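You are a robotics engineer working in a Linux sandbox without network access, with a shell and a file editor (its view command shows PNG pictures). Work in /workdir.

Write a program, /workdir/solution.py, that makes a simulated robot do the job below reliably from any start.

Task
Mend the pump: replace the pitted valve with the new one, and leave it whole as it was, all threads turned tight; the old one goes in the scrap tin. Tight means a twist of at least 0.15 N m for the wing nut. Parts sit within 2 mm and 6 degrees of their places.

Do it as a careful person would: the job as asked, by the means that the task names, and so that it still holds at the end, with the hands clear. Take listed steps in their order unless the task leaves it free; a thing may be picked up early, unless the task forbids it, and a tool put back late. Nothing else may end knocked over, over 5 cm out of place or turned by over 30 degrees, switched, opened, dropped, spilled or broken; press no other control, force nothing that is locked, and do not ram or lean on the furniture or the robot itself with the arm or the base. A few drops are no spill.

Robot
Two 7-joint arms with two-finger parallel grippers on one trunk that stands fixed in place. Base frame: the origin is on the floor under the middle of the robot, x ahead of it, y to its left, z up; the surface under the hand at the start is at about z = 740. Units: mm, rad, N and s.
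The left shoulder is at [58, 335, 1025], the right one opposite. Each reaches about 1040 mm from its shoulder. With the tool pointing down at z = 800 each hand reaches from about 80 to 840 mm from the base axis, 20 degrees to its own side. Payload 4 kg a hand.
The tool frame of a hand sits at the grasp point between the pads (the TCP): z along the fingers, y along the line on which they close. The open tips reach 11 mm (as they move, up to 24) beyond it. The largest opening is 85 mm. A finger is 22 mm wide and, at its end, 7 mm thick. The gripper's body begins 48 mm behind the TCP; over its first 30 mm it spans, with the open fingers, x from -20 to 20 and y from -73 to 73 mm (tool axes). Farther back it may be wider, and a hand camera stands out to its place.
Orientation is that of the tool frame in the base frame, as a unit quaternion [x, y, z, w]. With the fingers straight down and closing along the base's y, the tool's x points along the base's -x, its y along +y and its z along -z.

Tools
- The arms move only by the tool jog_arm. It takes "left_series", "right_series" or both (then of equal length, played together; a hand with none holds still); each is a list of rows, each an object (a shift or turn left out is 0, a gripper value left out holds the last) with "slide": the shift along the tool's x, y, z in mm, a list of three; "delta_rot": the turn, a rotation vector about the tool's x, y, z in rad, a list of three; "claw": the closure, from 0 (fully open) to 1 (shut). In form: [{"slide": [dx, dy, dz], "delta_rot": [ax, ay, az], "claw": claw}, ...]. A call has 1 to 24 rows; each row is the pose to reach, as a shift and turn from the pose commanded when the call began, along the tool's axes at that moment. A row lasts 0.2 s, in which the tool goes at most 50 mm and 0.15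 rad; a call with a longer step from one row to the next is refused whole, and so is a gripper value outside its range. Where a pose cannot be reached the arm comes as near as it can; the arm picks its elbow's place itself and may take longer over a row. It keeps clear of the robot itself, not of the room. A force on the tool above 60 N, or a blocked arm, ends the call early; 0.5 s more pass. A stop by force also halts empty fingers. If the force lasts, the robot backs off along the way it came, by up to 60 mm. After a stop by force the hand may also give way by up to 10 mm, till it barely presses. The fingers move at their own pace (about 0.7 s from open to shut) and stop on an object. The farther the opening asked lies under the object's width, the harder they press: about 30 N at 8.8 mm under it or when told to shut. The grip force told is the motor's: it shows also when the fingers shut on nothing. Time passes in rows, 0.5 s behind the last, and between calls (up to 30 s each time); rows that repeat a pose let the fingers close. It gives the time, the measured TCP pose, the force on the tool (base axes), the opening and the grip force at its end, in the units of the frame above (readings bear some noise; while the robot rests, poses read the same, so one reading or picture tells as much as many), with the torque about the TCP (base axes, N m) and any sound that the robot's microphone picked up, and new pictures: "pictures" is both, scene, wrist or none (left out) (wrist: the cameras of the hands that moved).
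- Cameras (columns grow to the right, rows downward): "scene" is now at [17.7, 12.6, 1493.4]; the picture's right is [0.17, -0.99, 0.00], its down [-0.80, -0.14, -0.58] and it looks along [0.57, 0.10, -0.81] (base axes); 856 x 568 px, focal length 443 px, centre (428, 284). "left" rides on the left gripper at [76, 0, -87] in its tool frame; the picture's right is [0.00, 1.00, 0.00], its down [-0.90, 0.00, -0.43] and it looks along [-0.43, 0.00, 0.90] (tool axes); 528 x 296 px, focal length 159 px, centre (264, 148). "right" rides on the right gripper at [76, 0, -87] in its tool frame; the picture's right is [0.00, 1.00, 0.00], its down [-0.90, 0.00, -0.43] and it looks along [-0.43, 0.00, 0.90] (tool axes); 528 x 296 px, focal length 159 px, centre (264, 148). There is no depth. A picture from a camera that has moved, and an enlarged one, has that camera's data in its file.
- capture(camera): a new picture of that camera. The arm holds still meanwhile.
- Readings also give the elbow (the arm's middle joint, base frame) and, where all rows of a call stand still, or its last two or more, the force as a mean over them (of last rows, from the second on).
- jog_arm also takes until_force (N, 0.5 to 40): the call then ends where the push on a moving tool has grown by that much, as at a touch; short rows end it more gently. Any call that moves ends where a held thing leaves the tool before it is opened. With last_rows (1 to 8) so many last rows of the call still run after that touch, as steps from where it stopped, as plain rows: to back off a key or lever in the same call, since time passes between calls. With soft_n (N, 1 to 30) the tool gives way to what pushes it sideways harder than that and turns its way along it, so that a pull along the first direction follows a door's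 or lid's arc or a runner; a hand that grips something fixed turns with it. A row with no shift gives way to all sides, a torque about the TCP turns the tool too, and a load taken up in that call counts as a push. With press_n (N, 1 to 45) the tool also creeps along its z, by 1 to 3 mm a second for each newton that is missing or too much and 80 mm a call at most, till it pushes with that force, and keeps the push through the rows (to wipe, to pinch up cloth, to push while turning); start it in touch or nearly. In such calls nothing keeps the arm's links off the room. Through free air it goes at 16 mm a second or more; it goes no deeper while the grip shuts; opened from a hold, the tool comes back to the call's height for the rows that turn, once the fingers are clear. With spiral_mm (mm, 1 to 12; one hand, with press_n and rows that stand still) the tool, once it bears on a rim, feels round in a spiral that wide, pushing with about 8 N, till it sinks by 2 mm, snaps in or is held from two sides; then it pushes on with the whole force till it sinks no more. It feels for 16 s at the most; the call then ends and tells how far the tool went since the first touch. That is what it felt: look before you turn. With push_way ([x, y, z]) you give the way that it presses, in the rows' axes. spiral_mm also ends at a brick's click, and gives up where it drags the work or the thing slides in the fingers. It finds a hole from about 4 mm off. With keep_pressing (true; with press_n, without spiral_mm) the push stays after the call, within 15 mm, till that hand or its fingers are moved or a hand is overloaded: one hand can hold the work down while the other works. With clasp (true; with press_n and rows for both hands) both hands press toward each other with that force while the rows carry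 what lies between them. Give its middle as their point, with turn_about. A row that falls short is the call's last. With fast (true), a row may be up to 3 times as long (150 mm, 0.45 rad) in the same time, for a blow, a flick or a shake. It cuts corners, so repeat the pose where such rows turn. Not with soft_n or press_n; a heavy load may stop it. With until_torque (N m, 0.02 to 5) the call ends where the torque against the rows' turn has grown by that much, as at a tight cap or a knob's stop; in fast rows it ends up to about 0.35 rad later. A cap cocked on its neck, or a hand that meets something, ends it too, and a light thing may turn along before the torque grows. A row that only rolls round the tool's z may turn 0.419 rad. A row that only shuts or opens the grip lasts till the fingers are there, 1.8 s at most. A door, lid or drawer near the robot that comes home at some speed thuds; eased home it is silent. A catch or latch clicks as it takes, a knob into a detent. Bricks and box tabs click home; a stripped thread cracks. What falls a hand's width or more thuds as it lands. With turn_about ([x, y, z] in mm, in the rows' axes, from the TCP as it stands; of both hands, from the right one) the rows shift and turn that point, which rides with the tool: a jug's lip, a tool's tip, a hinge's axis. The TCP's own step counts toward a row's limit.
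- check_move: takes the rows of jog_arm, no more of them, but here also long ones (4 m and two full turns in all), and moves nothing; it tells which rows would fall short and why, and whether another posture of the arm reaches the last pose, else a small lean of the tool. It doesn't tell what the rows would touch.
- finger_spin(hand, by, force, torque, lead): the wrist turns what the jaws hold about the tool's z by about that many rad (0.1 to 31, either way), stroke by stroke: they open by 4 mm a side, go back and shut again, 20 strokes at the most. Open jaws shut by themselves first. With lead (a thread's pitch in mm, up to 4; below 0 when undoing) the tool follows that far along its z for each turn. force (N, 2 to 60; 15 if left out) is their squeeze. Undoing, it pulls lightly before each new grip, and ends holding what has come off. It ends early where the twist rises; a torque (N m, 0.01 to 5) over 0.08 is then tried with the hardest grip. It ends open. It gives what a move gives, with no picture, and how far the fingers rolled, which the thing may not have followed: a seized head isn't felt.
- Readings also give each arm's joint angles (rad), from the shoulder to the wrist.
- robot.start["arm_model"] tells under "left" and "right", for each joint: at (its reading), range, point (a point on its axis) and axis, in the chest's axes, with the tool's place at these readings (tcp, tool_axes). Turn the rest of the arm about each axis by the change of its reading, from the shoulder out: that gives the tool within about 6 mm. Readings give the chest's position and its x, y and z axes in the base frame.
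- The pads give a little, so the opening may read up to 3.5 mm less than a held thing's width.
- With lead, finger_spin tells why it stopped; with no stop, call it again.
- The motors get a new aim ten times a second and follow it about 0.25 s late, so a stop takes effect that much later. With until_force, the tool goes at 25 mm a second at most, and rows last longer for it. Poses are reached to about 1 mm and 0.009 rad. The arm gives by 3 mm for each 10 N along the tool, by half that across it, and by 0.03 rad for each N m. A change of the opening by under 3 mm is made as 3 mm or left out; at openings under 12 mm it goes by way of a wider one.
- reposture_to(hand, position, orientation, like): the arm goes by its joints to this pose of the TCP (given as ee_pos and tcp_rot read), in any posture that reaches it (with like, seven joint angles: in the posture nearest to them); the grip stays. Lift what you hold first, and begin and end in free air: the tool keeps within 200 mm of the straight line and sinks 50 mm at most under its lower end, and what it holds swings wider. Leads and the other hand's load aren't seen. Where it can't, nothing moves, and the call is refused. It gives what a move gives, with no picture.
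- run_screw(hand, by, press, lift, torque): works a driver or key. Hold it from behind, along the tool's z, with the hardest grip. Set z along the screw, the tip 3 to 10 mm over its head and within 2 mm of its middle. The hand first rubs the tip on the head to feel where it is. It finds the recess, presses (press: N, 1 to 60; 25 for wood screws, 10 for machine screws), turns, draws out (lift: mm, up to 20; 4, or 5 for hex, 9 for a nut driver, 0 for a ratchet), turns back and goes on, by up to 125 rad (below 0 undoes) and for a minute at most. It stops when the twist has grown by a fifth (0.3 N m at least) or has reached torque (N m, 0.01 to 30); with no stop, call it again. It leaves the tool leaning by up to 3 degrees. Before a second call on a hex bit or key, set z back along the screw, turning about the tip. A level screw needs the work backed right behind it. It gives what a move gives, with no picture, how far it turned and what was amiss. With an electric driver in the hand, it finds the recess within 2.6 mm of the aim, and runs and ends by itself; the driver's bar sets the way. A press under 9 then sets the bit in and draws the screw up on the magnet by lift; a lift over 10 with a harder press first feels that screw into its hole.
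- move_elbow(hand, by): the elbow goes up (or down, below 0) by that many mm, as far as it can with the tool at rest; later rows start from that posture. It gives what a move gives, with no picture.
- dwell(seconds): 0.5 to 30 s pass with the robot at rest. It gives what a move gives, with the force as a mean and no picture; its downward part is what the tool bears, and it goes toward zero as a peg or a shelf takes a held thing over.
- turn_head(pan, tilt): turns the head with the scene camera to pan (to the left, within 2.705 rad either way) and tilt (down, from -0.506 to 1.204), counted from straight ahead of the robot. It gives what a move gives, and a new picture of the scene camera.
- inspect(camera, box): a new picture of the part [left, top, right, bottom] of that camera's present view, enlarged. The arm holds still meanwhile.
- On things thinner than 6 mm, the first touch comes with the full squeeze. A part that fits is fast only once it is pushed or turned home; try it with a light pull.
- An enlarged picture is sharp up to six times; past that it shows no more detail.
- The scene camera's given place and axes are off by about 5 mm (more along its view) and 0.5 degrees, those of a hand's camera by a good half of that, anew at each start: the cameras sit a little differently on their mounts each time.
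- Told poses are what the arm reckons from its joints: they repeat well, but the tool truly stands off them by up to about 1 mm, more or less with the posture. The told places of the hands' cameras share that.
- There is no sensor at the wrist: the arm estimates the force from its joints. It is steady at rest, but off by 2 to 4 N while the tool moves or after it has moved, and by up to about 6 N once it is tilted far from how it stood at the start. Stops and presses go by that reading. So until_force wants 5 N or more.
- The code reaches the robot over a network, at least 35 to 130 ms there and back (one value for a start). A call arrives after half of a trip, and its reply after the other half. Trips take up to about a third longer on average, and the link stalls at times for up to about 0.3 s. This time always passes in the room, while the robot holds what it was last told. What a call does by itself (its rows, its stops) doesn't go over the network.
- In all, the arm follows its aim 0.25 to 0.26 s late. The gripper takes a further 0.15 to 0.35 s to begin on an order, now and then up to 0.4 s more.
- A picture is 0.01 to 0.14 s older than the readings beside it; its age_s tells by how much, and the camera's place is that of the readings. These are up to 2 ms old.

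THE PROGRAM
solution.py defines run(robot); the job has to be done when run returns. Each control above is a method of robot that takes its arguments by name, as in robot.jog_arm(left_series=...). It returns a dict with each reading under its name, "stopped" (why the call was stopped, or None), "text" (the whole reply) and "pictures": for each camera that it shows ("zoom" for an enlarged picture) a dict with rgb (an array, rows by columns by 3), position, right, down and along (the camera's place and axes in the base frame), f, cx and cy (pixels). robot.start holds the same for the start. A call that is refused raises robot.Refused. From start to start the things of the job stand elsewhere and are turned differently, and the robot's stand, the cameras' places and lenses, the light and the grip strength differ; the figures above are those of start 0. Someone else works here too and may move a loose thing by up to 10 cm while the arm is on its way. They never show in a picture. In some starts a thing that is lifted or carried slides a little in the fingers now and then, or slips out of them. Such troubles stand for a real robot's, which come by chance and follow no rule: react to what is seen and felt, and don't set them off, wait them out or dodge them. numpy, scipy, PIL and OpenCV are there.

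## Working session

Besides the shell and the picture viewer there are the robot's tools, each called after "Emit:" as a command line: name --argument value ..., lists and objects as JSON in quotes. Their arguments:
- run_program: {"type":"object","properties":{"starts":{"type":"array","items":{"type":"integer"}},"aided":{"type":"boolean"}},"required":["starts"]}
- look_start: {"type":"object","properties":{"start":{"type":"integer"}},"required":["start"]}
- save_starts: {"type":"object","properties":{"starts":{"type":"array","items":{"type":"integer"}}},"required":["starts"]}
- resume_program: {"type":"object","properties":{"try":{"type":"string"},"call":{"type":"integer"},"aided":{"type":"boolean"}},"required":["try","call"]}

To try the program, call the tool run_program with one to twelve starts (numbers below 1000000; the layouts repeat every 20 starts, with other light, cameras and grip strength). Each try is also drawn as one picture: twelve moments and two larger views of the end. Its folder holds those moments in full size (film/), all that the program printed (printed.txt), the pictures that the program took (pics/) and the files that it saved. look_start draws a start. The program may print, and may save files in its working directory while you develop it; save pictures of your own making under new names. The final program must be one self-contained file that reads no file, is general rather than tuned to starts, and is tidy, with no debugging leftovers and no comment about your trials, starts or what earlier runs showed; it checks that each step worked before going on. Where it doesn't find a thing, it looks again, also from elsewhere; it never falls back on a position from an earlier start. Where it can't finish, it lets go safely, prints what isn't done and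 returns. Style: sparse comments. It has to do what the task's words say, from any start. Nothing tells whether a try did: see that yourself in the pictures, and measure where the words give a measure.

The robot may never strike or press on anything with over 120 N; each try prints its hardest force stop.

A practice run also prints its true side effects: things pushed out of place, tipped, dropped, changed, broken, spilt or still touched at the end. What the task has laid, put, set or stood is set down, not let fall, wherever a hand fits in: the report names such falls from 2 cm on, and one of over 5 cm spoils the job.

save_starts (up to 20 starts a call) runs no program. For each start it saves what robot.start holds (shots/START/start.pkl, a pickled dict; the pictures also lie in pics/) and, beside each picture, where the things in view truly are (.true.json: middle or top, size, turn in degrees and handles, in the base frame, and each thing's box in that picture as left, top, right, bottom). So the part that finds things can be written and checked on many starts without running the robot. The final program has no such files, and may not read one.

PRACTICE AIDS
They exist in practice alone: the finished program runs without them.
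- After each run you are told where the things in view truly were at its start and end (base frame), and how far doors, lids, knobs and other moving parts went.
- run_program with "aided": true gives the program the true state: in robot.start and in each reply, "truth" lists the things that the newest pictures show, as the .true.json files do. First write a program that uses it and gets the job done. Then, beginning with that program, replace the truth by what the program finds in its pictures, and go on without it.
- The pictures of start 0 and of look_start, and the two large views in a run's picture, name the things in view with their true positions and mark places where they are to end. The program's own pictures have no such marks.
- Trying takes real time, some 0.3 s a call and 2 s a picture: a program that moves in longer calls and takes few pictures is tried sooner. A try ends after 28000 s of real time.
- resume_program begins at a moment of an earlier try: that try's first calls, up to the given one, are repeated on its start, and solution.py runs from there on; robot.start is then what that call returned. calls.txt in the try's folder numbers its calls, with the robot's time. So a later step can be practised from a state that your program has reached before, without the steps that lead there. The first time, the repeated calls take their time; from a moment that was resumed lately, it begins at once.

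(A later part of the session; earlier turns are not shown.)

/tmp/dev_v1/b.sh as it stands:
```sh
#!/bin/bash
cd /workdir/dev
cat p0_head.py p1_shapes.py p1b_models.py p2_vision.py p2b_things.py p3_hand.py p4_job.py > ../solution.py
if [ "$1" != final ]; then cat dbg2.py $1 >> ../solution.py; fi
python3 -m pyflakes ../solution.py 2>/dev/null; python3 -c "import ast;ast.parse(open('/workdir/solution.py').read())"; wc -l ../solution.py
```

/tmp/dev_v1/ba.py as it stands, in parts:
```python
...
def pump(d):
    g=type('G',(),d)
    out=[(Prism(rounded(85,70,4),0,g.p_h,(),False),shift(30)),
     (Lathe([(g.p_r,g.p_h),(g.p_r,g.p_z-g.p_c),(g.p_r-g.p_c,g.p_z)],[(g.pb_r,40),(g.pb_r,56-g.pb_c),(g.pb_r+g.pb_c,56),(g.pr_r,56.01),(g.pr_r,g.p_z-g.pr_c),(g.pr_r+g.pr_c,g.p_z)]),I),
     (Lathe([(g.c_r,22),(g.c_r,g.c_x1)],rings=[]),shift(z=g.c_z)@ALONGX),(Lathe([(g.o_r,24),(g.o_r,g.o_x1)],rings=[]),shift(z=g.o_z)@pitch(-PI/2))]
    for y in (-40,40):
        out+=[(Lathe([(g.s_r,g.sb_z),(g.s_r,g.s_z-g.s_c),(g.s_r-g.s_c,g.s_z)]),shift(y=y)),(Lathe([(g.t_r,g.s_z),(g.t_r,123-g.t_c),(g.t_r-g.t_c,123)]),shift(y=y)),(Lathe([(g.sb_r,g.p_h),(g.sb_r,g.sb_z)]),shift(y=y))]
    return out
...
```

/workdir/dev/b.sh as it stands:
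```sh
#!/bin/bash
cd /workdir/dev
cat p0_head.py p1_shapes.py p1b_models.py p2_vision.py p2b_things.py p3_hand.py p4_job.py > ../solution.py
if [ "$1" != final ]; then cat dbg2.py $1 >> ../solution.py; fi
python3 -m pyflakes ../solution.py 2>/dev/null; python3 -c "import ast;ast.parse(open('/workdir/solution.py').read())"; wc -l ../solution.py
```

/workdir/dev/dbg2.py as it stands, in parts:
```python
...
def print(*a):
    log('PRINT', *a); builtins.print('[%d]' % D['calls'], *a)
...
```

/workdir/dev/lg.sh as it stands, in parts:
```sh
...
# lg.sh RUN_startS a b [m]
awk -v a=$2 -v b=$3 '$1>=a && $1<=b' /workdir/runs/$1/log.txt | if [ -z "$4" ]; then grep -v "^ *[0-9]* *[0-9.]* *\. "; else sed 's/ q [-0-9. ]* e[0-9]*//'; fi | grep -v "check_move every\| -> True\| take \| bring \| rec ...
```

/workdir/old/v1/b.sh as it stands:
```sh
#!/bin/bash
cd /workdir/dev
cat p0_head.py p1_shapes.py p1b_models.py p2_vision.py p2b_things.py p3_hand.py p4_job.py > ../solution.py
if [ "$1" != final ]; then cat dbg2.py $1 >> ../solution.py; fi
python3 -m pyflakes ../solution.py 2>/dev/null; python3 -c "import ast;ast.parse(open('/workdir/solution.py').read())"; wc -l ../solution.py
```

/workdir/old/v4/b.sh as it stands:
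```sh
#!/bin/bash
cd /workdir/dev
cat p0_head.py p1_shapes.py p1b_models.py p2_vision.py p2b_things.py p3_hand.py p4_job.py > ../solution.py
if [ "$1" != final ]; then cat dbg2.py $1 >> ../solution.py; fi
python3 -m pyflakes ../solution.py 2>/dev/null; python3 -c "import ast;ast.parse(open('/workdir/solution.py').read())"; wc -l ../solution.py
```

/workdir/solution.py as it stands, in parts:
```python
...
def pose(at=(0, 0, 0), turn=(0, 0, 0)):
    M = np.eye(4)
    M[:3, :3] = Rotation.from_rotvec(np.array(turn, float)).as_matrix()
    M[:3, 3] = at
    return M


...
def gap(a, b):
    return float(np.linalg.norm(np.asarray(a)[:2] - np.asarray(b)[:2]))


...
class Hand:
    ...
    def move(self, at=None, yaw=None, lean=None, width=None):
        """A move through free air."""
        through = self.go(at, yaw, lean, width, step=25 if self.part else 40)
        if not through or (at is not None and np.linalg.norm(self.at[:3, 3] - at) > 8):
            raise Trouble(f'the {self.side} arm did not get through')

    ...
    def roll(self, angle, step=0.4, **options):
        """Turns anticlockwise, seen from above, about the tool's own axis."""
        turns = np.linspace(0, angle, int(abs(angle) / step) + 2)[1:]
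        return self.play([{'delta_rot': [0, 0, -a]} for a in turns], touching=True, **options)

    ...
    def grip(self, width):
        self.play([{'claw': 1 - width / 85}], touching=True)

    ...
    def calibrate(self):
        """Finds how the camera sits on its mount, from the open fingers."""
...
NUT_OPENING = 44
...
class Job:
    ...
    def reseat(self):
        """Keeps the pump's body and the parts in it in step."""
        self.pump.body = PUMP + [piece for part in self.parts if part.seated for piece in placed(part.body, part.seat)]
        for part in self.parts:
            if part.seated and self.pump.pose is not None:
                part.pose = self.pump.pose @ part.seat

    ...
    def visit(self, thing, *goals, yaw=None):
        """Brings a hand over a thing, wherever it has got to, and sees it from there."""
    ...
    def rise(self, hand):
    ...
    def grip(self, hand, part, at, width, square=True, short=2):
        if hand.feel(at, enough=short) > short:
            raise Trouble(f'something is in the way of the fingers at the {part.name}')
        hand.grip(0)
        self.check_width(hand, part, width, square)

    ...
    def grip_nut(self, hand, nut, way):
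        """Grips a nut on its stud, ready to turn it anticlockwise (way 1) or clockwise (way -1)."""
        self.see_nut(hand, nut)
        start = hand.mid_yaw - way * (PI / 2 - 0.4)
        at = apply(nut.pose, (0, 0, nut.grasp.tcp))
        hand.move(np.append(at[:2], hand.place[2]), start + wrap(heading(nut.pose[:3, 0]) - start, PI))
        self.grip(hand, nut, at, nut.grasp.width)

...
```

Emit:
run_program --starts '[1000,1001,1002,1003,1004,1005,1006,1007,1008,1009,1010,1011]'

```text
start 1000: the program ran to its end; ended at 816 s after 408 calls; force stops 0; side effects: none; picture: runs/035_start1000/film.png
truly, at the start (base frame, mm): new valve middle [721.0, 251.0, 773.0], turned -132.0 degrees; air vessel middle [615.0, 50.0, 838.0], turned -90.0 degrees; clamp bar middle [615.0, 50.0, 864.0], turned -90.0 degrees; wing nut middle [615.0, 90.0, 879.0], turned -90.0 degrees; wing nut middle [615.0, 10.0, 879.0], turned -90.0 degrees; pump tin top [625.0, -89.0, 759.0], turned -86.0 degrees; grease cup middle [475.0, 365.0, 758.0], turned -90.0 degrees; safety valve middle [555.0, 365.0, 769.0], turned -90.0 degrees; grease cup middle [475.0, 435.0, 758.0], turned -90.0 degrees; engine lamp middle [553.0, 435.0, 773.0], turned -90.0 degrees; engine lamp middle [473.0, 500.0, 773.0], turned -90.0 degrees; whistle middle [555.0, 500.0, 777.0], turned -90.0 degrees; scrap tin middle [625.0, -89.0, 766.0], turned -86.0 degrees; carrying block middle [670.0, 445.0, 752.0], turned -90.0 degrees; feed pump middle [645.0, 50.0, 817.0], turned -90.0 degrees; pump kit board middle [610.0, 50.0, 758.0], turned -90.0 degrees
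truly, at the end (base frame, mm): new valve middle [616.0, 50.0, 816.0], turned -47.0 degrees; air vessel middle [616.0, 50.0, 838.0], turned -92.0 degrees; clamp bar middle [615.0, 50.0, 864.0], turned -90.0 degrees; wing nut middle [616.0, 90.0, 879.0], turned -112.0 degrees; wing nut middle [616.0, 10.0, 879.0], turned 87.0 degrees; pitted valve middle [625.0, -87.0, 777.0], turned 0.0 degrees; pump tin top [625.0, -89.0, 759.0], turned -86.0 degrees; engine lamp middle [473.0, 500.0, 773.0], turned -90.0 degrees; whistle middle [555.0, 500.0, 777.0], turned -90.0 degrees; grease cup middle [475.0, 435.0, 758.0], turned -90.0 degrees; engine lamp middle [553.0, 435.0, 773.0], turned -90.0 degrees; grease cup middle [475.0, 365.0, 758.0], turned -90.0 degrees; safety valve middle [555.0, 365.0, 769.0], turned -90.0 degrees; wooden tray middle [570.0, -370.0, 754.0], turned -90.0 degrees; carrying block middle [670.0, 445.0, 752.0], turned -90.0 degrees; duster middle [823.0, -360.0, 753.0], its own corners [[713.0, -258.0, 745.0], [723.0, -472.0, 741.0], [930.0, -488.0, 741.0], [934.0, -235.0, 741.0]], 37% lying open
The pump is mended.

start 1001: the program ran to its end; ended at 873 s after 420 calls; force stops 0; side effects: none; picture: runs/035_start1001/film.png
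truly, at the start (base frame, mm): new valve middle [565.0, 121.0, 773.0], turned 31.0 degrees; air vessel middle [515.0, 0.0, 838.0], turned -90.0 degrees; clamp bar middle [515.0, 0.0, 864.0], turned -90.0 degrees; wing nut middle [515.0, 40.0, 879.0], turned -90.0 degrees; wing nut middle [515.0, -40.0, 879.0], turned -90.0 degrees; pump tin top [580.0, -175.0, 759.0], turned -90.0 degrees; safety valve middle [455.0, 315.0, 769.0], turned -90.0 degrees; grease cup middle [375.0, 315.0, 758.0], turned -90.0 degrees; engine lamp middle [453.0, 385.0, 773.0], turned -90.0 degrees; scrap tin middle [580.0, -175.0, 766.0], turned -90.0 degrees; grease cup middle [375.0, 385.0, 758.0], turned -90.0 degrees; feed pump middle [545.0, 0.0, 817.0], turned -90.0 degrees; pump kit board middle [510.0, 0.0, 758.0], turned -90.0 degrees; whistle middle [455.0, 450.0, 777.0], turned -90.0 degrees; engine lamp middle [373.0, 450.0, 773.0], turned -90.0 degrees; carrying block middle [570.0, 395.0, 752.0], turned -90.0 degrees
truly, at the end (base frame, mm): new valve middle [516.0, 0.0, 816.0], turned 40.0 degrees; air vessel middle [516.0, 0.0, 838.0], turned -80.0 degrees; clamp bar middle [516.0, 0.0, 864.0], turned -90.0 degrees; wing nut middle [516.0, 40.0, 879.0], turned 144.0 degrees; wing nut middle [516.0, -40.0, 879.0], turned 95.0 degrees; pitted valve middle [579.0, -174.0, 777.0], turned 0.0 degrees; pump tin top [580.0, -175.0, 759.0], turned -90.0 degrees; whistle middle [455.0, 450.0, 777.0], turned -90.0 degrees; engine lamp middle [453.0, 385.0, 773.0], turned -90.0 degrees; engine lamp middle [373.0, 450.0, 773.0], turned -90.0 degrees; wooden tray middle [470.0, -420.0, 754.0], turned -90.0 degrees; carrying block middle [570.0, 395.0, 752.0], turned -90.0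 degrees; grease cup middle [375.0, 385.0, 758.0], turned -90.0 degrees; safety valve middle [455.0, 315.0, 769.0], turned -90.0 degrees; grease cup middle [375.0, 315.0, 758.0], turned -90.0 degrees; duster middle [723.0, -410.0, 753.0], its own corners [[613.0, -308.0, 745.0], [623.0, -522.0, 741.0], [830.0, -538.0, 741.0], [834.0, -285.0, 741.0]], 37% lying open
Trouble: the fingers did not close on the clamp bar.
The pump is mended.

start 1002: the program ran to its end; ended at 814 s after 406 calls; force stops 0; side effects: none; picture: runs/035_start1002/film.png
truly, at the start (base frame, mm): new valve middle [449.0, 229.0, 773.0], turned 159.0 degrees; air vessel middle [465.0, 0.0, 838.0], turned -90.0 degrees; clamp bar middle [465.0, 0.0, 864.0], turned -90.0 degrees; wing nut middle [465.0, 40.0, 879.0], turned -90.0 degrees; wing nut middle [465.0, -40.0, 879.0], turned -90.0 degrees; pump tin top [530.0, -175.0, 759.0], turned -90.0 degrees; scrap tin middle [530.0, -175.0, 766.0], turned -90.0 degrees; wooden tray middle [420.0, -420.0, 754.0], turned -90.0 degrees; feed pump middle [495.0, 0.0, 817.0], turned -90.0 degrees; safety valve middle [405.0, 315.0, 769.0], turned -90.0 degrees; duster middle [673.0, -410.0, 753.0], its own corners [[563.0, -308.0, 745.0], [572.0, -523.0, 741.0], [780.0, -538.0, 741.0], [784.0, -285.0, 741.0]], 37% lying open; pump kit board middle [460.0, 0.0, 758.0], turned -90.0 degrees; grease cup middle [325.0, 315.0, 758.0], turned -90.0 degrees; engine lamp middle [403.0, 385.0, 773.0], turned -90.0 degrees; grease cup middle [325.0, 385.0, 758.0], turned -90.0 degrees
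truly, at the end (base frame, mm): new valve middle [465.0, 0.0, 816.0], turned 149.0 degrees; air vessel middle [465.0, 0.0, 838.0], turned -95.0 degrees; clamp bar middle [464.0, 0.0, 864.0], turned -91.0 degrees; wing nut middle [465.0, 40.0, 879.0], turned 68.0 degrees; wing nut middle [464.0, -40.0, 879.0], turned 134.0 degrees; pitted valve middle [531.0, -173.0, 777.0], turned -1.0 degrees; pump tin top [530.0, -175.0, 759.0], turned -90.0 degrees; whistle middle [405.0, 450.0, 777.0], turned -90.0 degrees; engine lamp middle [403.0, 385.0, 773.0], turned -90.0 degrees; carrying block middle [520.0, 395.0, 752.0], turned -90.0 degrees; wooden tray middle [420.0, -420.0, 754.0], turned -90.0 degrees; engine lamp middle [323.0, 450.0, 773.0], turned -90.0 degrees; safety valve middle [405.0, 315.0, 769.0], turned -90.0 degrees; grease cup middle [325.0, 385.0, 758.0], turned -90.0 degrees; duster middle [673.0, -410.0, 753.0], its own corners [[563.0, -308.0, 745.0], [572.0, -523.0, 741.0], [780.0, -538.0, 741.0], [784.0, -285.0, 741.0]], 37% lying open; grease cup middle [325.0, 315.0, 758.0], turned -90.0 degrees
The pump is mended.

start 1003: the program ran to its end; ended at 880 s after 424 calls; force stops 0; side effects: none; picture: runs/035_start1003/film.png
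truly, at the start (base frame, mm): new valve middle [584.0, 55.0, 773.0], turned -68.0 degrees; air vessel middle [465.0, -100.0, 838.0], turned -90.0 degrees; clamp bar middle [465.0, -100.0, 864.0], turned -90.0 degrees; wing nut middle [465.0, -60.0, 879.0], turned -90.0 degrees; wing nut middle [465.0, -140.0, 879.0], turned -90.0 degrees; pump tin top [530.0, -275.0, 759.0], turned -90.0 degrees; scrap tin middle [530.0, -275.0, 766.0], turned -90.0 degrees; safety valve middle [405.0, 215.0, 769.0], turned -90.0 degrees; feed pump middle [495.0, -100.0, 817.0], turned -90.0 degrees; wooden tray middle [420.0, -520.0, 754.0], turned -90.0 degrees; grease cup middle [325.0, 215.0, 758.0], turned -90.0 degrees; pump kit board middle [460.0, -100.0, 758.0], turned -90.0 degrees; engine lamp middle [403.0, 285.0, 773.0], turned -90.0 degrees; grease cup middle [325.0, 285.0, 758.0], turned -90.0 degrees
truly, at the end (base frame, mm): new valve middle [466.0, -100.0, 816.0], turned 32.0 degrees; air vessel middle [466.0, -99.0, 838.0], turned -96.0 degrees; clamp bar middle [466.0, -99.0, 864.0], turned -90.0 degrees; wing nut middle [466.0, -60.0, 879.0], turned -44.0 degrees; wing nut middle [466.0, -140.0, 879.0], turned -38.0 degrees; pitted valve middle [530.0, -273.0, 777.0], turned 0.0 degrees; pump tin top [531.0, -275.0, 759.0], turned -90.0 degrees; whistle middle [405.0, 350.0, 777.0], turned -90.0 degrees; wooden tray middle [420.0, -520.0, 754.0], turned -90.0 degrees; engine lamp middle [323.0, 350.0, 773.0], turned -90.0 degrees; carrying block middle [520.0, 295.0, 752.0], turned -90.0 degrees; engine lamp middle [403.0, 285.0, 773.0], turned -90.0 degrees; scrap tin middle [531.0, -275.0, 766.0], turned -90.0 degrees; duster middle [673.0, -510.0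, 753.0], its own corners [[563.0, -408.0, 745.0], [573.0, -622.0, 741.0], [780.0, -638.0, 741.0], [784.0, -385.0, 741.0]], 37% lying open; grease cup middle [325.0, 285.0, 758.0], turned -90.0 degrees; safety valve middle [405.0, 215.0, 769.0], turned -90.0 degrees
Trouble: the clamp bar has shifted in the fingers.
The pump is mended.

start 1004: the program ran to its end; ended at 923 s after 427 calls; force stops 0; side effects: none; picture: runs/035_start1004/film.png
truly, at the start (base frame, mm): new valve middle [600.0, 58.0, 773.0], turned -125.0 degrees; air vessel middle [665.0, -50.0, 838.0], turned -90.0 degrees; clamp bar middle [665.0, -50.0, 864.0], turned -90.0 degrees; wing nut middle [665.0, -10.0, 879.0], turned -90.0 degrees; wing nut middle [665.0, -90.0, 879.0], turned -90.0 degrees; pump tin top [730.0, -225.0, 759.0], turned -90.0 degrees; grease cup middle [525.0, 265.0, 758.0], turned -90.0 degrees; grease cup middle [525.0, 335.0, 758.0], turned -90.0 degrees; safety valve middle [605.0, 265.0, 769.0], turned -90.0 degrees; engine lamp middle [603.0, 335.0, 773.0], turned -90.0 degrees; engine lamp middle [523.0, 400.0, 773.0], turned -90.0 degrees; whistle middle [605.0, 400.0, 777.0], turned -90.0 degrees
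truly, at the end (base frame, mm): new valve middle [666.0, -49.0, 816.0], turned -116.0 degrees; air vessel middle [665.0, -49.0, 838.0], turned -99.0 degrees; clamp bar middle [665.0, -49.0, 864.0], turned -90.0 degrees; wing nut middle [666.0, -9.0, 879.0], turned -42.0 degrees; wing nut middle [665.0, -89.0, 879.0], turned -35.0 degrees; pitted valve middle [730.0, -223.0, 777.0], turned 0.0 degrees; pump tin top [730.0, -224.0, 759.0], turned -90.0 degrees; engine lamp middle [523.0, 400.0, 773.0], turned -90.0 degrees; whistle middle [605.0, 400.0, 777.0], turned -90.0 degrees; grease cup middle [525.0, 335.0, 758.0], turned -90.0 degrees; wooden tray middle [620.0, -470.0, 754.0], turned -90.0 degrees; engine lamp middle [603.0, 335.0, 773.0], turned -90.0 degrees; grease cup middle [525.0, 265.0, 758.0], turned -90.0 degrees; safety valve middle [605.0, 265.0, 769.0], turned -90.0 degrees; carrying block middle [720.0, 345.0, 752.0], turned -90.0 degrees; scrap tin middle [730.0, -224.0, 766.0], turned -90.0 degrees
Trouble: the fingers did not close on the left wing nut.
The pump is mended.

start 1005: the program ran to its end; ended at 843 s after 404 calls; force stops 0; side effects: none; picture: runs/035_start1005/film.png
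truly, at the start (base frame, mm): new valve middle [491.0, 4.0, 773.0], turned 12.0 degrees; air vessel middle [565.0, -100.0, 838.0], turned -90.0 degrees; clamp bar middle [565.0, -100.0, 864.0], turned -90.0 degrees; wing nut middle [565.0, -60.0, 879.0], turned -90.0 degrees; wing nut middle [565.0, -140.0, 879.0], turned -90.0 degrees; pump tin top [630.0, -275.0, 759.0], turned -90.0 degrees; safety valve middle [505.0, 215.0, 769.0], turned -90.0 degrees; grease cup middle [425.0, 215.0, 758.0], turned -90.0 degrees; engine lamp middle [503.0, 285.0, 773.0], turned -90.0 degrees; scrap tin middle [630.0, -275.0, 766.0], turned -90.0 degrees; grease cup middle [425.0, 285.0, 758.0], turned -90.0 degrees; whistle middle [505.0, 350.0, 777.0], turned -90.0 degrees; engine lamp middle [423.0, 350.0, 773.0], turned -90.0 degrees; wooden tray middle [520.0, -520.0, 754.0], turned -90.0 degrees; feed pump middle [595.0, -100.0, 817.0], turned -90.0 degrees; pump kit board middle [560.0, -100.0, 758.0], turned -90.0 degrees
truly, at the end (base frame, mm): new valve middle [566.0, -98.0, 816.0], turned 0.0 degrees; air vessel middle [566.0, -98.0, 838.0], turned -95.0 degrees; clamp bar middle [566.0, -98.0, 864.0], turned -90.0 degrees; wing nut middle [566.0, -58.0, 879.0], turned -35.0 degrees; wing nut middle [566.0, -138.0, 879.0], turned -42.0 degrees; pitted valve middle [630.0, -272.0, 777.0], turned 0.0 degrees; pump tin top [631.0, -274.0, 759.0], turned -90.0 degrees; whistle middle [505.0, 350.0, 777.0], turned -90.0 degrees; wooden tray middle [520.0, -520.0, 754.0], turned -90.0 degrees; engine lamp middle [423.0, 350.0, 773.0], turned -90.0 degrees; engine lamp middle [503.0, 285.0, 773.0], turned -90.0 degrees; grease cup middle [425.0, 285.0, 758.0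], turned -90.0 degrees; carrying block middle [620.0, 295.0, 752.0], turned -90.0 degrees; scrap tin middle [631.0, -274.0, 766.0], turned -90.0 degrees; safety valve middle [505.0, 215.0, 769.0], turned -90.0 degrees; grease cup middle [425.0, 215.0, 758.0], turned -90.0 degrees
The pump is mended.

start 1006: the program ran to its end; ended at 942 s after 483 calls; force stops 0; side effects: none; picture: runs/035_start1006/film.png
truly, at the start (base frame, mm): new valve middle [619.0, 282.0, 754.0], turned 70.0 degrees; air vessel middle [515.0, 0.0, 838.0], turned -90.0 degrees; clamp bar middle [515.0, 0.0, 864.0], turned -90.0 degrees; wing nut middle [515.0, 40.0, 879.0], turned -90.0 degrees; wing nut middle [515.0, -40.0, 879.0], turned -90.0 degrees; pump tin top [580.0, -175.0, 759.0], turned -90.0 degrees; safety valve middle [455.0, 315.0, 769.0], turned -90.0 degrees; grease cup middle [375.0, 315.0, 758.0], turned -90.0 degrees; feed pump middle [545.0, 0.0, 817.0], turned -90.0 degrees; engine lamp middle [453.0, 385.0, 773.0], turned -90.0 degrees; pump kit board middle [510.0, 0.0, 758.0], turned -90.0 degrees; grease cup middle [375.0, 385.0, 758.0], turned -90.0 degrees; whistle middle [455.0, 450.0, 777.0], turned -90.0 degrees; engine lamp middle [373.0, 450.0, 773.0], turned -90.0 degrees; carrying block middle [570.0, 395.0, 752.0], turned -90.0 degrees
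truly, at the end (base frame, mm): new valve middle [515.0, -1.0, 816.0], turned -82.0 degrees; air vessel middle [516.0, 0.0, 838.0], turned -93.0 degrees; clamp bar middle [516.0, -1.0, 864.0], turned -90.0 degrees; wing nut middle [515.0, 40.0, 879.0], turned 90.0 degrees; wing nut middle [515.0, -40.0, 879.0], turned 125.0 degrees; pitted valve middle [559.0, -172.0, 771.0], turned -166.0 degrees; pump tin top [579.0, -175.0, 759.0], turned -90.0 degrees; whistle middle [455.0, 450.0, 777.0], turned -90.0 degrees; engine lamp middle [453.0, 385.0, 773.0], turned -90.0 degrees; engine lamp middle [373.0, 450.0, 773.0], turned -90.0 degrees; wooden tray middle [470.0, -420.0, 754.0], turned -90.0 degrees; carrying block middle [570.0, 395.0, 752.0], turned -90.0 degrees; grease cup middle [375.0, 385.0, 758.0], turned -90.0 degrees; safety valve middle [455.0, 315.0, 769.0], turned -90.0 degrees; grease cup middle [375.0, 315.0, 758.0], turned -90.0 degrees; duster middle [723.0, -410.0, 753.0], its own corners [[613.0, -308.0, 745.0], [623.0, -522.0, 741.0], [830.0, -538.0, 741.0], [834.0, -285.0, 741.0]], 37% lying open
Trouble: the pitted valve slipped out of the fingers.
The pump is mended.

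start 1007: the program ran to its end; ended at 878 s after 440 calls; force stops 0; side effects: none; picture: runs/035_start1007/film.png
truly, at the start (base frame, mm): new valve middle [553.0, 71.0, 767.0], turned -105.0 degrees; air vessel middle [565.0, -100.0, 838.0], turned -90.0 degrees; clamp bar middle [565.0, -100.0, 864.0], turned -90.0 degrees; wing nut middle [565.0, -60.0, 879.0], turned -90.0 degrees; wing nut middle [565.0, -140.0, 879.0], turned -90.0 degrees; pump tin top [575.0, -239.0, 759.0], turned 7.0 degrees; scrap tin middle [575.0, -239.0, 766.0], turned 7.0 degrees; feed pump middle [595.0, -100.0, 817.0], turned -90.0 degrees; pump kit board middle [560.0, -100.0, 758.0], turned -90.0 degrees; grease cup middle [425.0, 215.0, 758.0], turned -90.0 degrees; safety valve middle [505.0, 215.0, 769.0], turned -90.0 degrees; wooden tray middle [520.0, -520.0, 754.0], turned -90.0 degrees; grease cup middle [425.0, 285.0, 758.0], turned -90.0 degrees; engine lamp middle [503.0, 285.0, 773.0], turned -90.0 degrees
truly, at the end (base frame, mm): new valve middle [566.0, -99.0, 816.0], turned 38.0 degrees; air vessel middle [566.0, -99.0, 838.0], turned -102.0 degrees; clamp bar middle [566.0, -99.0, 864.0], turned -90.0 degrees; wing nut middle [566.0, -59.0, 879.0], turned 147.0 degrees; wing nut middle [565.0, -139.0, 879.0], turned -34.0 degrees; pitted valve middle [575.0, -240.0, 777.0], turned 0.0 degrees; pump tin top [575.0, -239.0, 759.0], turned 6.0 degrees; whistle middle [505.0, 350.0, 777.0], turned -90.0 degrees; wooden tray middle [520.0, -520.0, 754.0], turned -90.0 degrees; engine lamp middle [423.0, 350.0, 773.0], turned -90.0 degrees; engine lamp middle [503.0, 285.0, 773.0], turned -90.0 degrees; grease cup middle [425.0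, 285.0, 758.0], turned -90.0 degrees; carrying block middle [620.0, 295.0, 752.0], turned -90.0 degrees; scrap tin middle [575.0, -239.0, 766.0], turned 6.0 degrees; safety valve middle [505.0, 215.0, 769.0], turned -90.0 degrees; grease cup middle [425.0, 215.0, 758.0], turned -90.0 degrees
Trouble: the air vessel is not where it was.
The pump is mended.

start 1008: the program ran to its end; ended at 880 s after 425 calls; force stops 0; side effects: none; picture: runs/035_start1008/film.png
truly, at the start (base frame, mm): new valve middle [580.0, 60.0, 773.0], turned 158.0 degrees; air vessel middle [665.0, 50.0, 838.0], turned -90.0 degrees; clamp bar middle [665.0, 50.0, 864.0], turned -90.0 degrees; wing nut middle [665.0, 90.0, 879.0], turned -90.0 degrees; wing nut middle [665.0, 10.0, 879.0], turned -90.0 degrees; pump tin top [730.0, -125.0, 759.0], turned -90.0 degrees; grease cup middle [525.0, 365.0, 758.0], turned -90.0 degrees; safety valve middle [605.0, 365.0, 769.0], turned -90.0 degrees
truly, at the end (base frame, mm): new valve middle [666.0, 50.0, 816.0], turned -120.0 degrees; air vessel middle [666.0, 50.0, 838.0], turned -96.0 degrees; clamp bar middle [666.0, 50.0, 864.0], turned -90.0 degrees; wing nut middle [666.0, 90.0, 879.0], turned -99.0 degrees; wing nut middle [666.0, 10.0, 879.0], turned 77.0 degrees; pitted valve middle [730.0, -124.0, 777.0], turned -1.0 degrees; pump tin top [730.0, -125.0, 759.0], turned -90.0 degrees; engine lamp middle [523.0, 500.0, 773.0], turned -90.0 degrees; grease cup middle [525.0, 435.0, 758.0], turned -90.0 degrees; whistle middle [605.0, 500.0, 777.0], turned -90.0 degrees; grease cup middle [525.0, 365.0, 758.0], turned -90.0 degrees; engine lamp middle [603.0, 435.0, 773.0], turned -90.0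 degrees; safety valve middle [605.0, 365.0, 769.0], turned -90.0 degrees; wooden tray middle [620.0, -370.0, 754.0], turned -90.0 degrees; carrying block middle [720.0, 445.0, 752.0], turned -90.0 degrees
The pump is mended.

start 1009: the program ran to its end; ended at 824 s after 399 calls; force stops 0; side effects: none; picture: runs/035_start1009/film.png
truly, at the start (base frame, mm): new valve middle [448.0, 282.0, 773.0], turned -164.0 degrees; air vessel middle [465.0, 50.0, 838.0], turned -90.0 degrees; clamp bar middle [465.0, 50.0, 864.0], turned -90.0 degrees; wing nut middle [465.0, 90.0, 879.0], turned -90.0 degrees; wing nut middle [465.0, 10.0, 879.0], turned -90.0 degrees; pump tin top [530.0, -125.0, 759.0], turned -90.0 degrees; safety valve middle [405.0, 365.0, 769.0], turned -90.0 degrees; grease cup middle [325.0, 365.0, 758.0], turned -90.0 degrees; scrap tin middle [530.0, -125.0, 766.0], turned -90.0 degrees; engine lamp middle [403.0, 435.0, 773.0], turned -90.0 degrees; feed pump middle [495.0, 50.0, 817.0], turned -90.0 degrees; grease cup middle [325.0, 435.0, 758.0], turned -90.0 degrees
truly, at the end (base frame, mm): new valve middle [465.0, 49.0, 816.0], turned -170.0 degrees; air vessel middle [466.0, 49.0, 838.0], turned -101.0 degrees; clamp bar middle [466.0, 49.0, 864.0], turned -90.0 degrees; wing nut middle [465.0, 89.0, 879.0], turned 84.0 degrees; wing nut middle [465.0, 9.0, 879.0], turned 95.0 degrees; pitted valve middle [530.0, -122.0, 777.0], turned 0.0 degrees; pump tin top [530.0, -125.0, 759.0], turned -90.0 degrees; whistle middle [405.0, 500.0, 777.0], turned -90.0 degrees; engine lamp middle [403.0, 435.0, 773.0], turned -90.0 degrees; carrying block middle [520.0, 445.0, 752.0], turned -90.0 degrees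; safety valve middle [405.0, 365.0, 769.0], turned -90.0 degrees; wooden tray middle [420.0, -370.0, 754.0], turned -90.0 degrees; engine lamp middle [323.0, 500.0, 773.0], turned -90.0 degrees; grease cup middle [325.0, 435.0, 758.0], turned -90.0 degrees; grease cup middle [325.0, 365.0, 758.0], turned -90.0 degrees; duster middle [673.0, -360.0, 753.0], its own corners [[563.0, -258.0, 745.0], [573.0, -472.0, 741.0], [780.0, -488.0, 741.0], [784.0, -235.0, 741.0]], 37% lying open
The pump is mended.

start 1010: the program ran to its end; ended at 883 s after 439 calls; force stops 0; side effects: none; picture: runs/035_start1010/film.png
truly, at the start (base frame, mm): new valve middle [704.0, 148.0, 773.0], turned 76.0 degrees; air vessel middle [565.0, 50.0, 838.0], turned -90.0 degrees; clamp bar middle [565.0, 50.0, 864.0], turned -90.0 degrees; wing nut middle [565.0, 90.0, 879.0], turned -90.0 degrees; wing nut middle [565.0, 10.0, 879.0], turned -90.0 degrees; pump tin top [630.0, -125.0, 759.0], turned -90.0 degrees
truly, at the end (base frame, mm): new valve middle [566.0, 49.0, 816.0], turned 172.0 degrees; air vessel middle [566.0, 50.0, 838.0], turned -84.0 degrees; clamp bar middle [566.0, 49.0, 864.0], turned -90.0 degrees; wing nut middle [566.0, 89.0, 879.0], turned -96.0 degrees; wing nut middle [566.0, 9.0, 879.0], turned 89.0 degrees; pitted valve middle [629.0, -123.0, 777.0], turned 0.0 degrees; pump tin top [630.0, -125.0, 759.0], turned -90.0 degrees; whistle middle [505.0, 500.0, 777.0], turned -90.0 degrees; engine lamp middle [503.0, 435.0, 773.0], turned -90.0 degrees; engine lamp middle [423.0, 500.0, 773.0], turned -90.0 degrees; grease cup middle [425.0, 435.0, 758.0], turned -90.0 degrees; safety valve middle [505.0, 365.0,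 769.0], turned -90.0 degrees; grease cup middle [425.0, 365.0, 758.0], turned -90.0 degrees; wooden tray middle [520.0, -370.0, 754.0], turned -90.0 degrees; carrying block middle [620.0, 445.0, 752.0], turned -90.0 degrees; duster middle [773.0, -360.0, 753.0], its own corners [[663.0, -258.0, 745.0], [672.0, -473.0, 741.0], [880.0, -488.0, 741.0], [884.0, -235.0, 741.0]], 37% lying open
Trouble: the fingers did not close on the left wing nut.
The pump is mended.

start 1011: the program ran to its end; ended at 809 s after 389 calls; force stops 0; side effects: none; picture: runs/035_start1011/film.png
truly, at the start (base frame, mm): new valve middle [464.0, 147.0, 773.0], turned -162.0 degrees; air vessel middle [465.0, -50.0, 838.0], turned -90.0 degrees; clamp bar middle [465.0, -50.0, 864.0], turned -90.0 degrees; wing nut middle [465.0, -10.0, 879.0], turned -90.0 degrees; wing nut middle [465.0, -90.0, 879.0], turned -90.0 degrees; pump tin top [530.0, -225.0, 759.0], turned -90.0 degrees; safety valve middle [405.0, 265.0, 769.0], turned -90.0 degrees; grease cup middle [325.0, 265.0, 758.0], turned -90.0 degrees; engine lamp middle [403.0, 335.0, 773.0], turned -90.0 degrees; scrap tin middle [530.0, -225.0, 766.0], turned -90.0 degrees; grease cup middle [325.0, 335.0, 758.0], turned -90.0 degrees; whistle middle [405.0, 400.0, 777.0], turned -90.0 degrees; carrying block middle [520.0, 345.0, 752.0], turned -90.0 degrees; feed pump middle [495.0, -50.0, 817.0], turned -90.0 degrees; wooden tray middle [420.0, -470.0, 754.0], turned -90.0 degrees; engine lamp middle [323.0, 400.0, 773.0], turned -90.0 degrees
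truly, at the end (base frame, mm): new valve middle [466.0, -50.0, 816.0], turned 149.0 degrees; air vessel middle [466.0, -49.0, 838.0], turned -94.0 degrees; clamp bar middle [465.0, -49.0, 864.0], turned -90.0 degrees; wing nut middle [465.0, -9.0, 879.0], turned -36.0 degrees; wing nut middle [465.0, -89.0, 879.0], turned 93.0 degrees; pitted valve middle [530.0, -223.0, 777.0], turned 0.0 degrees; pump tin top [530.0, -225.0, 759.0], turned -90.0 degrees; whistle middle [405.0, 400.0, 777.0], turned -90.0 degrees; wooden tray middle [420.0, -470.0, 754.0], turned -90.0 degrees; engine lamp middle [403.0, 335.0, 773.0], turned -90.0 degrees; carrying block middle [520.0, 345.0, 752.0], turned -90.0 degrees; engine lamp middle [323.0, 400.0, 773.0], turned -90.0 degrees; duster middle [673.0, -460.0, 753.0], its own corners [[563.0, -358.0, 745.0], [573.0, -572.0, 741.0], [780.0, -588.0, 741.0], [784.0, -335.0, 741.0]], 37% lying open; grease cup middle [325.0, 335.0, 758.0], turned -90.0 degrees; safety valve middle [405.0, 265.0, 769.0], turned -90.0 degrees; scrap tin middle [530.0, -225.0, 766.0], turned -90.0 degrees
The pump is mended.
```

```bash
cd /workdir; md5sum solution.py; for r in 033_start142 033_start145; do echo $r; grep -A14 " snug " runs/$r/log.txt | grep "\. [lr] \|snug\|->" | sed 's/  */ /g; s/ q [-0-9. ]* e[0-9]*//; s/ F \[[^]]*\]//' | cut -c1-110 | head -60; done
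```

```text
565e882a720265100e2c4e4b6001ecea  solution.py
033_start142
 330 634.1 snug left left wing nut
 331 634.8 . l 1 [465.5 39.3 896.5] y1.35 w 16.0 M 0.09 
 332 635.5 . l 1 [465.6 39.4 896.5] y1.32 w 16.0 M 0.25 
 333 636.3 . l 1 [465.6 39.6 896.5] y1.28 w 16.0 M 0.4 
 334 637.0 . l 1 [465.7 39.8 896.5] y1.24 w 16.3 M 0.49 
 335 637.8 . l 1 [465.7 39.8 896.5] y1.21 w 16.3 M 0.5 
 336 638.5 . l 1 [465.7 39.8 896.5] y1.16 w 16.3 M 0.77 
 337 639.2 . l 1 [465.7 39.8 896.5] y1.13 w 16.6 M 0.68 
 338 640.0 . l 1 [465.8 39.9 896.5] y1.09 w 16.6 M 0.64 
 339 640.7 . l 1 [465.8 39.9 896.5] y1.05 w 16.6 M 0.73 
 340 641.4 . l 1 [465.8 39.9 896.5] y1.01 w 16.6 M 0.69 
 341 642.2 . l 1 [465.8 39.9 896.5] y0.98 w 16.6 M 0.83 
 342 642.9 . l 1 [465.8 39.9 896.5] y0.94 w 17.3 M 0.93 
 342 642.9 -> True
 343 644.2 . l 1 [465.8 39.9 896.5] y0.90 w 43.5 M -0.04 
 528 1104.4 snug right right wing nut
 529 1105.2 . r 1 [465.9 -40.4 896.6] y-4.00 w 16.0 M 0.21 
 530 1105.9 . r 1 [465.8 -40.2 896.6] y-4.03 w 16.0 M 0.34 
 531 1106.6 . r 1 [465.7 -40.1 896.6] y-4.07 w 16.0 M 0.54 
 532 1107.4 . r 1 [465.7 -40.1 896.6] y-4.10 w 16.0 M 0.62 
 533 1108.1 . r 1 [465.6 -40. 896.6] y-4.15 w 16.3 M 0.81 
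 534 1108.8 . r 1 [465.6 -40. 896.6] y-4.18 w 16.3 M 0.74 
 535 1109.6 . r 1 [465.6 -40. 896.6] y-4.23 w 16.6 M 0.88 
 536 1110.3 . r 1 [465.5 -40. 896.6] y-4.26 w 16.6 M 0.84 
 536 1110.3 -> True
 537 1111.5 . r 1 [465.5 -40. 896.6] y-4.29 w 44.5 M 0.19 
 538 1112.4 . r 2 [466.2 -40. 940.9] y-4.29 w 44.5 M 0.16 
 539 1117.1 . r 21 [465.2 -39.8 940.7] y-1.56 w 44.5 M 0.12 
 540 1117.9 . r 1 [465.2 -41.1 930.4] y-1.57 w 44.5 M 0.16 
033_start145
 459 922.3 snug right left wing nut
 460 923.1 . r 1 [566.6 -60. 896.3] y-3.86 w 16.0 M -0.05 
 461 924.0 . r 1 [566.6 -60. 896.3] y-3.89 w 16.0 M 0.23 
 462 924.8 . r 1 [566.6 -60. 896.3] y-3.94 w 16.0 M 0.39 
 463 925.7 . r 1 [566.6 -59.9 896.3] y-3.97 w 16.0 M 0.46 
 464 926.6 . r 1 [566.6 -59.9 896.3] y-4.02 w 16.4 M 0.26 
 465 927.5 . r 1 [566.7 -59.9 896.3] y-4.05 w 16.4 M 0.45 
 466 928.3 . r 1 [566.7 -59.9 896.3] y-4.09 w 16.4 M 0.35 
 467 929.2 . r 1 [566.7 -59.9 896.3] y-4.12 w 16.4 M 0.61 
 468 930.0 . r 1 [566.7 -59.9 896.3] y-4.17 w 16.8 M 0.69 
 469 930.9 . r 1 [566.7 -59.9 896.2] y-4.21 w 16.8 M 0.65 
 470 931.7 . r 1 [566.7 -59.9 896.2] y-4.24 w 16.8 M 0.78 
 471 932.6 . r 1 [566.7 -59.9 896.2] y-4.28 w 16.8 M 0.65 
 472 933.4 . r 1 [566.7 -59.9 896.2] y-4.32 w 17.2 M 1.1 
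 472 933.4 -> True
 530 1089.2 snug right right wing nut
 531 1090.0 . r 1 [ 566.9 -140.3 896.4] y-1.74 w 16.0 M -0.27 
 532 1090.9 . r 1 [ 566.9 -140.3 896.4] y-1.78 w 16.0 M -0.14 
 533 1091.8 . r 1 [ 566.9 -140.3 896.4] y-1.82 w 16.0 M -0.25 
 534 1092.6 . r 1 [ 566.9 -140.3 896.4] y-1.86 w 16.0 M -0.15 
 534 1092.6 -> False
 535 1095.6 . r 12 [ 567.3 -140.3 896.1] y-3.95 w 16.0 M -0.38 stopped in row 12 (right hand): the torque grew
 535 1095.6 snug right right wing nut
 536 1096.7 . r 1 [ 567.1 -140.1 896.1] y-3.97 w 16.0 M -0.03 
 537 1097.5 . r 1 [ 567. -139.9 896.1] y-4.01 w 16.0 M 0.04 
 538 1098.4 . r 1 [ 566.9 -139.8 896.1] y-4.04 w 16.0 M 0.51 
 539 1099.2 . r 1 [ 566.9 -139.7 896.1] y-4.08 w 16.0 M 0.45 
 540 1100.1 . r 1 [ 566.9 -139.7 896.1] y-4.12 w 16.4 M 0.39 
 541 1100.9 . r 1 [ 566.8 -139.8 896.1] y-4.15 w 16.4 M 0.7 
 542 1101.8 . r 1 [ 566.9 -139.7 896.1] y-4.19 w 16.4 M 0.78 
 543 1102.7 . r 1 [ 566.6 -139.6 895.7] y-4.23 w 16.8 M 0.8 
 543 1102.7 -> True
 544 1104.1 . r 1 [ 566.6 -139.6 895.8] y-4.26 w 44.4 M 0.06 
 545 1105.2 . r 2 [ 567.2 -140.3 940.8] y-4.26 w 44.4 M -0.25 
 546 1107.3 . r move_elbow [ 566.9 -140.1 940.7] y-4.26 w 44.4 M -0.06 right hand out of reach, approached as 
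 547 1112.2 . r 21 [ 567.6 -139.5 941. ] y-1.57 w 44.4 M -0.11 
```

View /workdir/runs/035_start1006/film.png

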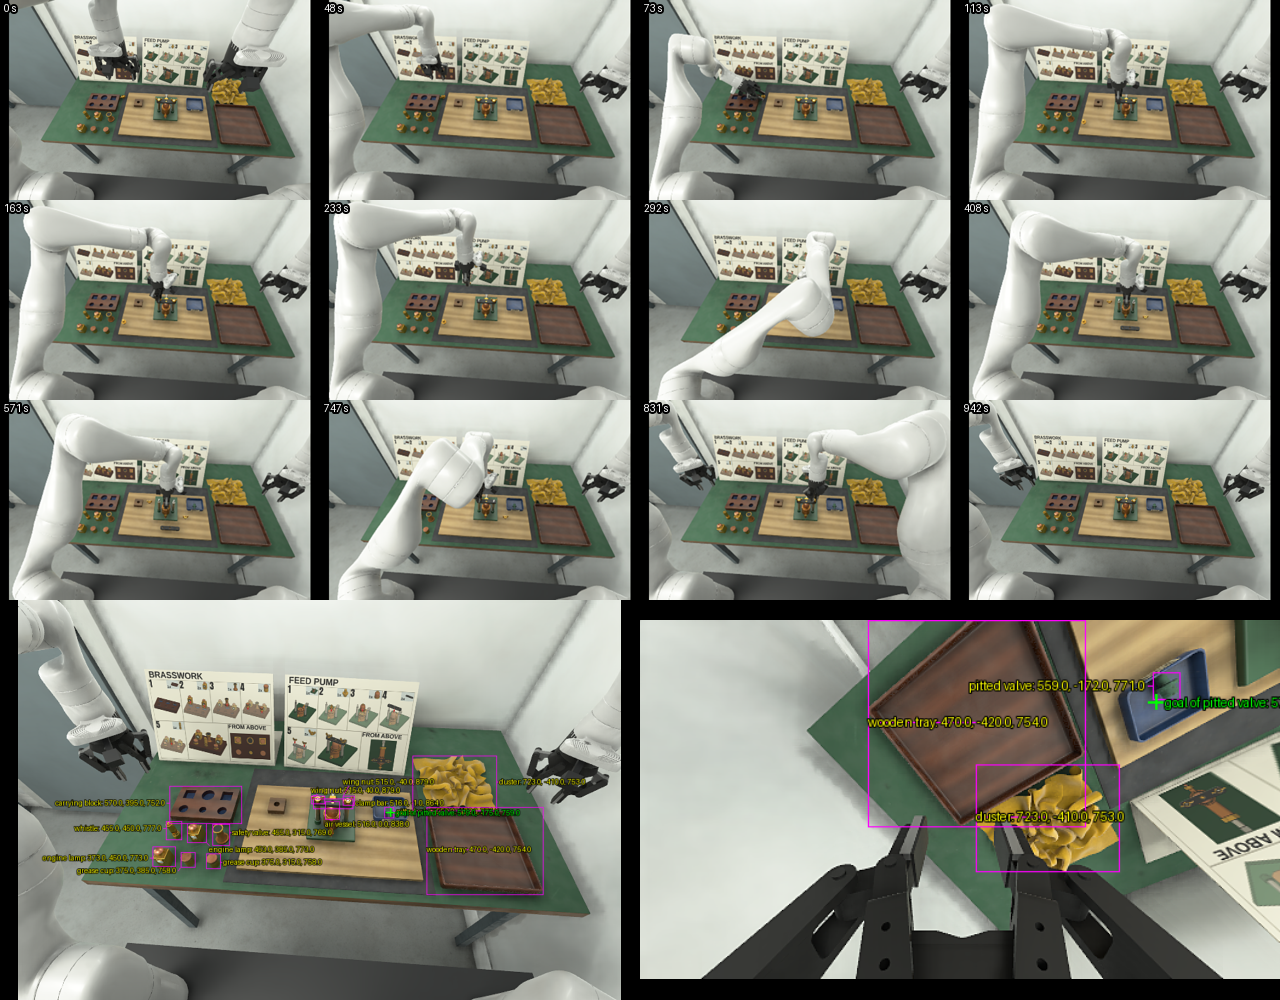

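```bash
cd /workdir; tail -3 runs/035_start1001/calls.txt; cat > dev/e12.py <<'E'

def experiment(robot):
    start, pics = dict(robot.start), {}
    for c in ('scene', 'left', 'right'):
        pics.update(robot.capture(camera=c)['pictures'])
    robot.start = {**start, 'pictures': pics}
    job = Job(robot)
    for hand in job.hands:
        hand.move(hand.home, width=85)
        hand.calibrate()
    job.new.seated, job.old.seated = True, False
    job.reseat()
    job.visit(job.pump)
    job.middle = job.pump.pose[:3, 3].copy()
    for nut in job.nuts:
        hand = job.visit(job.pump)
        job.grip_nut(hand, nut, 1)
        out = []
        for k in range(26):
            hand.roll(0.04 if k < 20 else 0.1)
            T = [t for t in robot.capture(camera=hand.side).get('truth') or [] if t['name'] == 'wing nut']
            t = min(T, key=lambda t: gap(t['centre'], hand.place)) if T else {}
            out.append('%.2f/%s/%.1f' % (hand.twist, t.get('yaw'), hand.width))
        builtins.print(nut.name, hand.side, 'twist/true yaw/width:', ' '.join(out))
        hand.grip(NUT_OPENING)
        job.rise(hand)
E
dev/b.sh e12.py
```

```text
418 868.7 s inspect
419 869.9 s jog_arm
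420 873.4 s jog_arm
1750 ../solution.py
```

Emit:
resume_program --try "035_start1001" --call 420 --aided true

```text
start 1001: the program ran to its end; ended at 957 s after 137 calls; force stops 0; side effects: none; picture: runs/036_start1001/film.png
truly, at the start (base frame, mm): new valve middle [565.0, 121.0, 773.0], turned 31.0 degrees; air vessel middle [515.0, 0.0, 838.0], turned -90.0 degrees; clamp bar middle [515.0, 0.0, 864.0], turned -90.0 degrees; wing nut middle [515.0, 40.0, 879.0], turned -90.0 degrees; wing nut middle [515.0, -40.0, 879.0], turned -90.0 degrees; pump tin top [580.0, -175.0, 759.0], turned -90.0 degrees; safety valve middle [455.0, 315.0, 769.0], turned -90.0 degrees; grease cup middle [375.0, 315.0, 758.0], turned -90.0 degrees; engine lamp middle [453.0, 385.0, 773.0], turned -90.0 degrees; scrap tin middle [580.0, -175.0, 766.0], turned -90.0 degrees; grease cup middle [375.0, 385.0, 758.0], turned -90.0 degrees; feed pump middle [545.0, 0.0, 817.0], turned -90.0 degrees; pump kit board middle [510.0, 0.0, 758.0], turned -90.0 degrees; whistle middle [455.0, 450.0, 777.0], turned -90.0 degrees; engine lamp middle [373.0, 450.0, 773.0], turned -90.0 degrees; carrying block middle [570.0, 395.0, 752.0], turned -90.0 degrees
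truly, at the end (base frame, mm): air vessel middle [516.0, 0.0, 838.0], turned -80.0 degrees; clamp bar middle [516.0, 0.0, 864.0], turned -90.0 degrees; wing nut middle [516.0, 40.0, 880.0], turned -163.0 degrees; wing nut middle [516.0, -40.0, 879.0], turned 148.0 degrees; pitted valve middle [579.0, -174.0, 777.0], turned 0.0 degrees; pump tin top [580.0, -175.0, 759.0], turned -90.0 degrees; feed pump middle [546.0, 0.0, 817.0], turned -90.0 degrees; pump kit board middle [510.0, 0.0, 758.0], turned -90.0 degrees; scrap tin middle [580.0, -175.0, 766.0], turned -90.0 degrees; wooden tray middle [470.0, -420.0, 754.0], turned -90.0 degrees; leaflet middle [846.0, -41.0, 873.0], turned -91.0 degrees; duster middle [723.0, -410.0, 753.0], its own corners [[613.0, -308.0, 745.0], [623.0, -522.0, 741.0], [830.0, -538.0, 741.0], [834.0, -285.0, 741.0]], 37% lying open; safety valve middle [455.0, 315.0, 769.0], turned -90.0 degrees; grease cup middle [375.0, 315.0, 758.0], turned -90.0 degrees
left wing nut left twist/true yaw/width: -0.05/144.0/15.9 -0.01/144.0/15.9 0.16/144.0/15.9 -0.01/144.0/15.6 -0.04/144.0/15.6 -0.08/144.0/15.6 -0.04/144.0/15.9 0.20/144.0/15.9 -0.08/144.0/15.9 -0.10/145.0/15.9 -0.12/145.0/15.9 -0.24/145.0/15.9 -0.39/145.0/15.9 -0.62/146.0/16.4 -0.55/148.0/16.8 -0.47/151.0/16.8 -0.48/153.0/16.8 -0.43/155.0/16.8 -0.33/158.0/16.4 -0.40/160.0/16.4 -0.15/167.0/16.4 -0.22/173.0/15.9 -0.04/179.0/15.9 0.02/-174.0/15.9 -0.02/-168.0/15.9 -0.01/-163.0/15.9
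right wing nut left twist/true yaw/width: -0.02/96.0/15.9 0.06/96.0/15.9 -0.06/96.0/15.9 -0.01/96.0/15.6 0.16/96.0/15.6 0.15/96.0/15.6 0.08/96.0/15.9 0.08/96.0/15.9 0.06/96.0/15.9 0.11/96.0/15.9 -0.01/96.0/15.9 -0.03/96.0/15.9 -0.34/96.0/15.9 -0.59/97.0/16.4 -0.47/99.0/16.8 -0.33/101.0/16.8 -0.50/104.0/16.8 -0.36/106.0/16.8 -0.40/108.0/16.8 -0.26/111.0/16.8 -0.29/117.0/16.4 -0.19/124.0/16.4 0.05/130.0/15.9 -0.08/136.0/15.9 0.01/142.0/15.9 0.00/148.0/15.9
```

```bash
cd /workdir; cp old/v5/solution.py solution.py; md5sum solution.py
```

```text
565e882a720265100e2c4e4b6001ecea  solution.py
```

```bash
cd /workdir; md5sum solution.py
```

```text
565e882a720265100e2c4e4b6001ecea  solution.py
```

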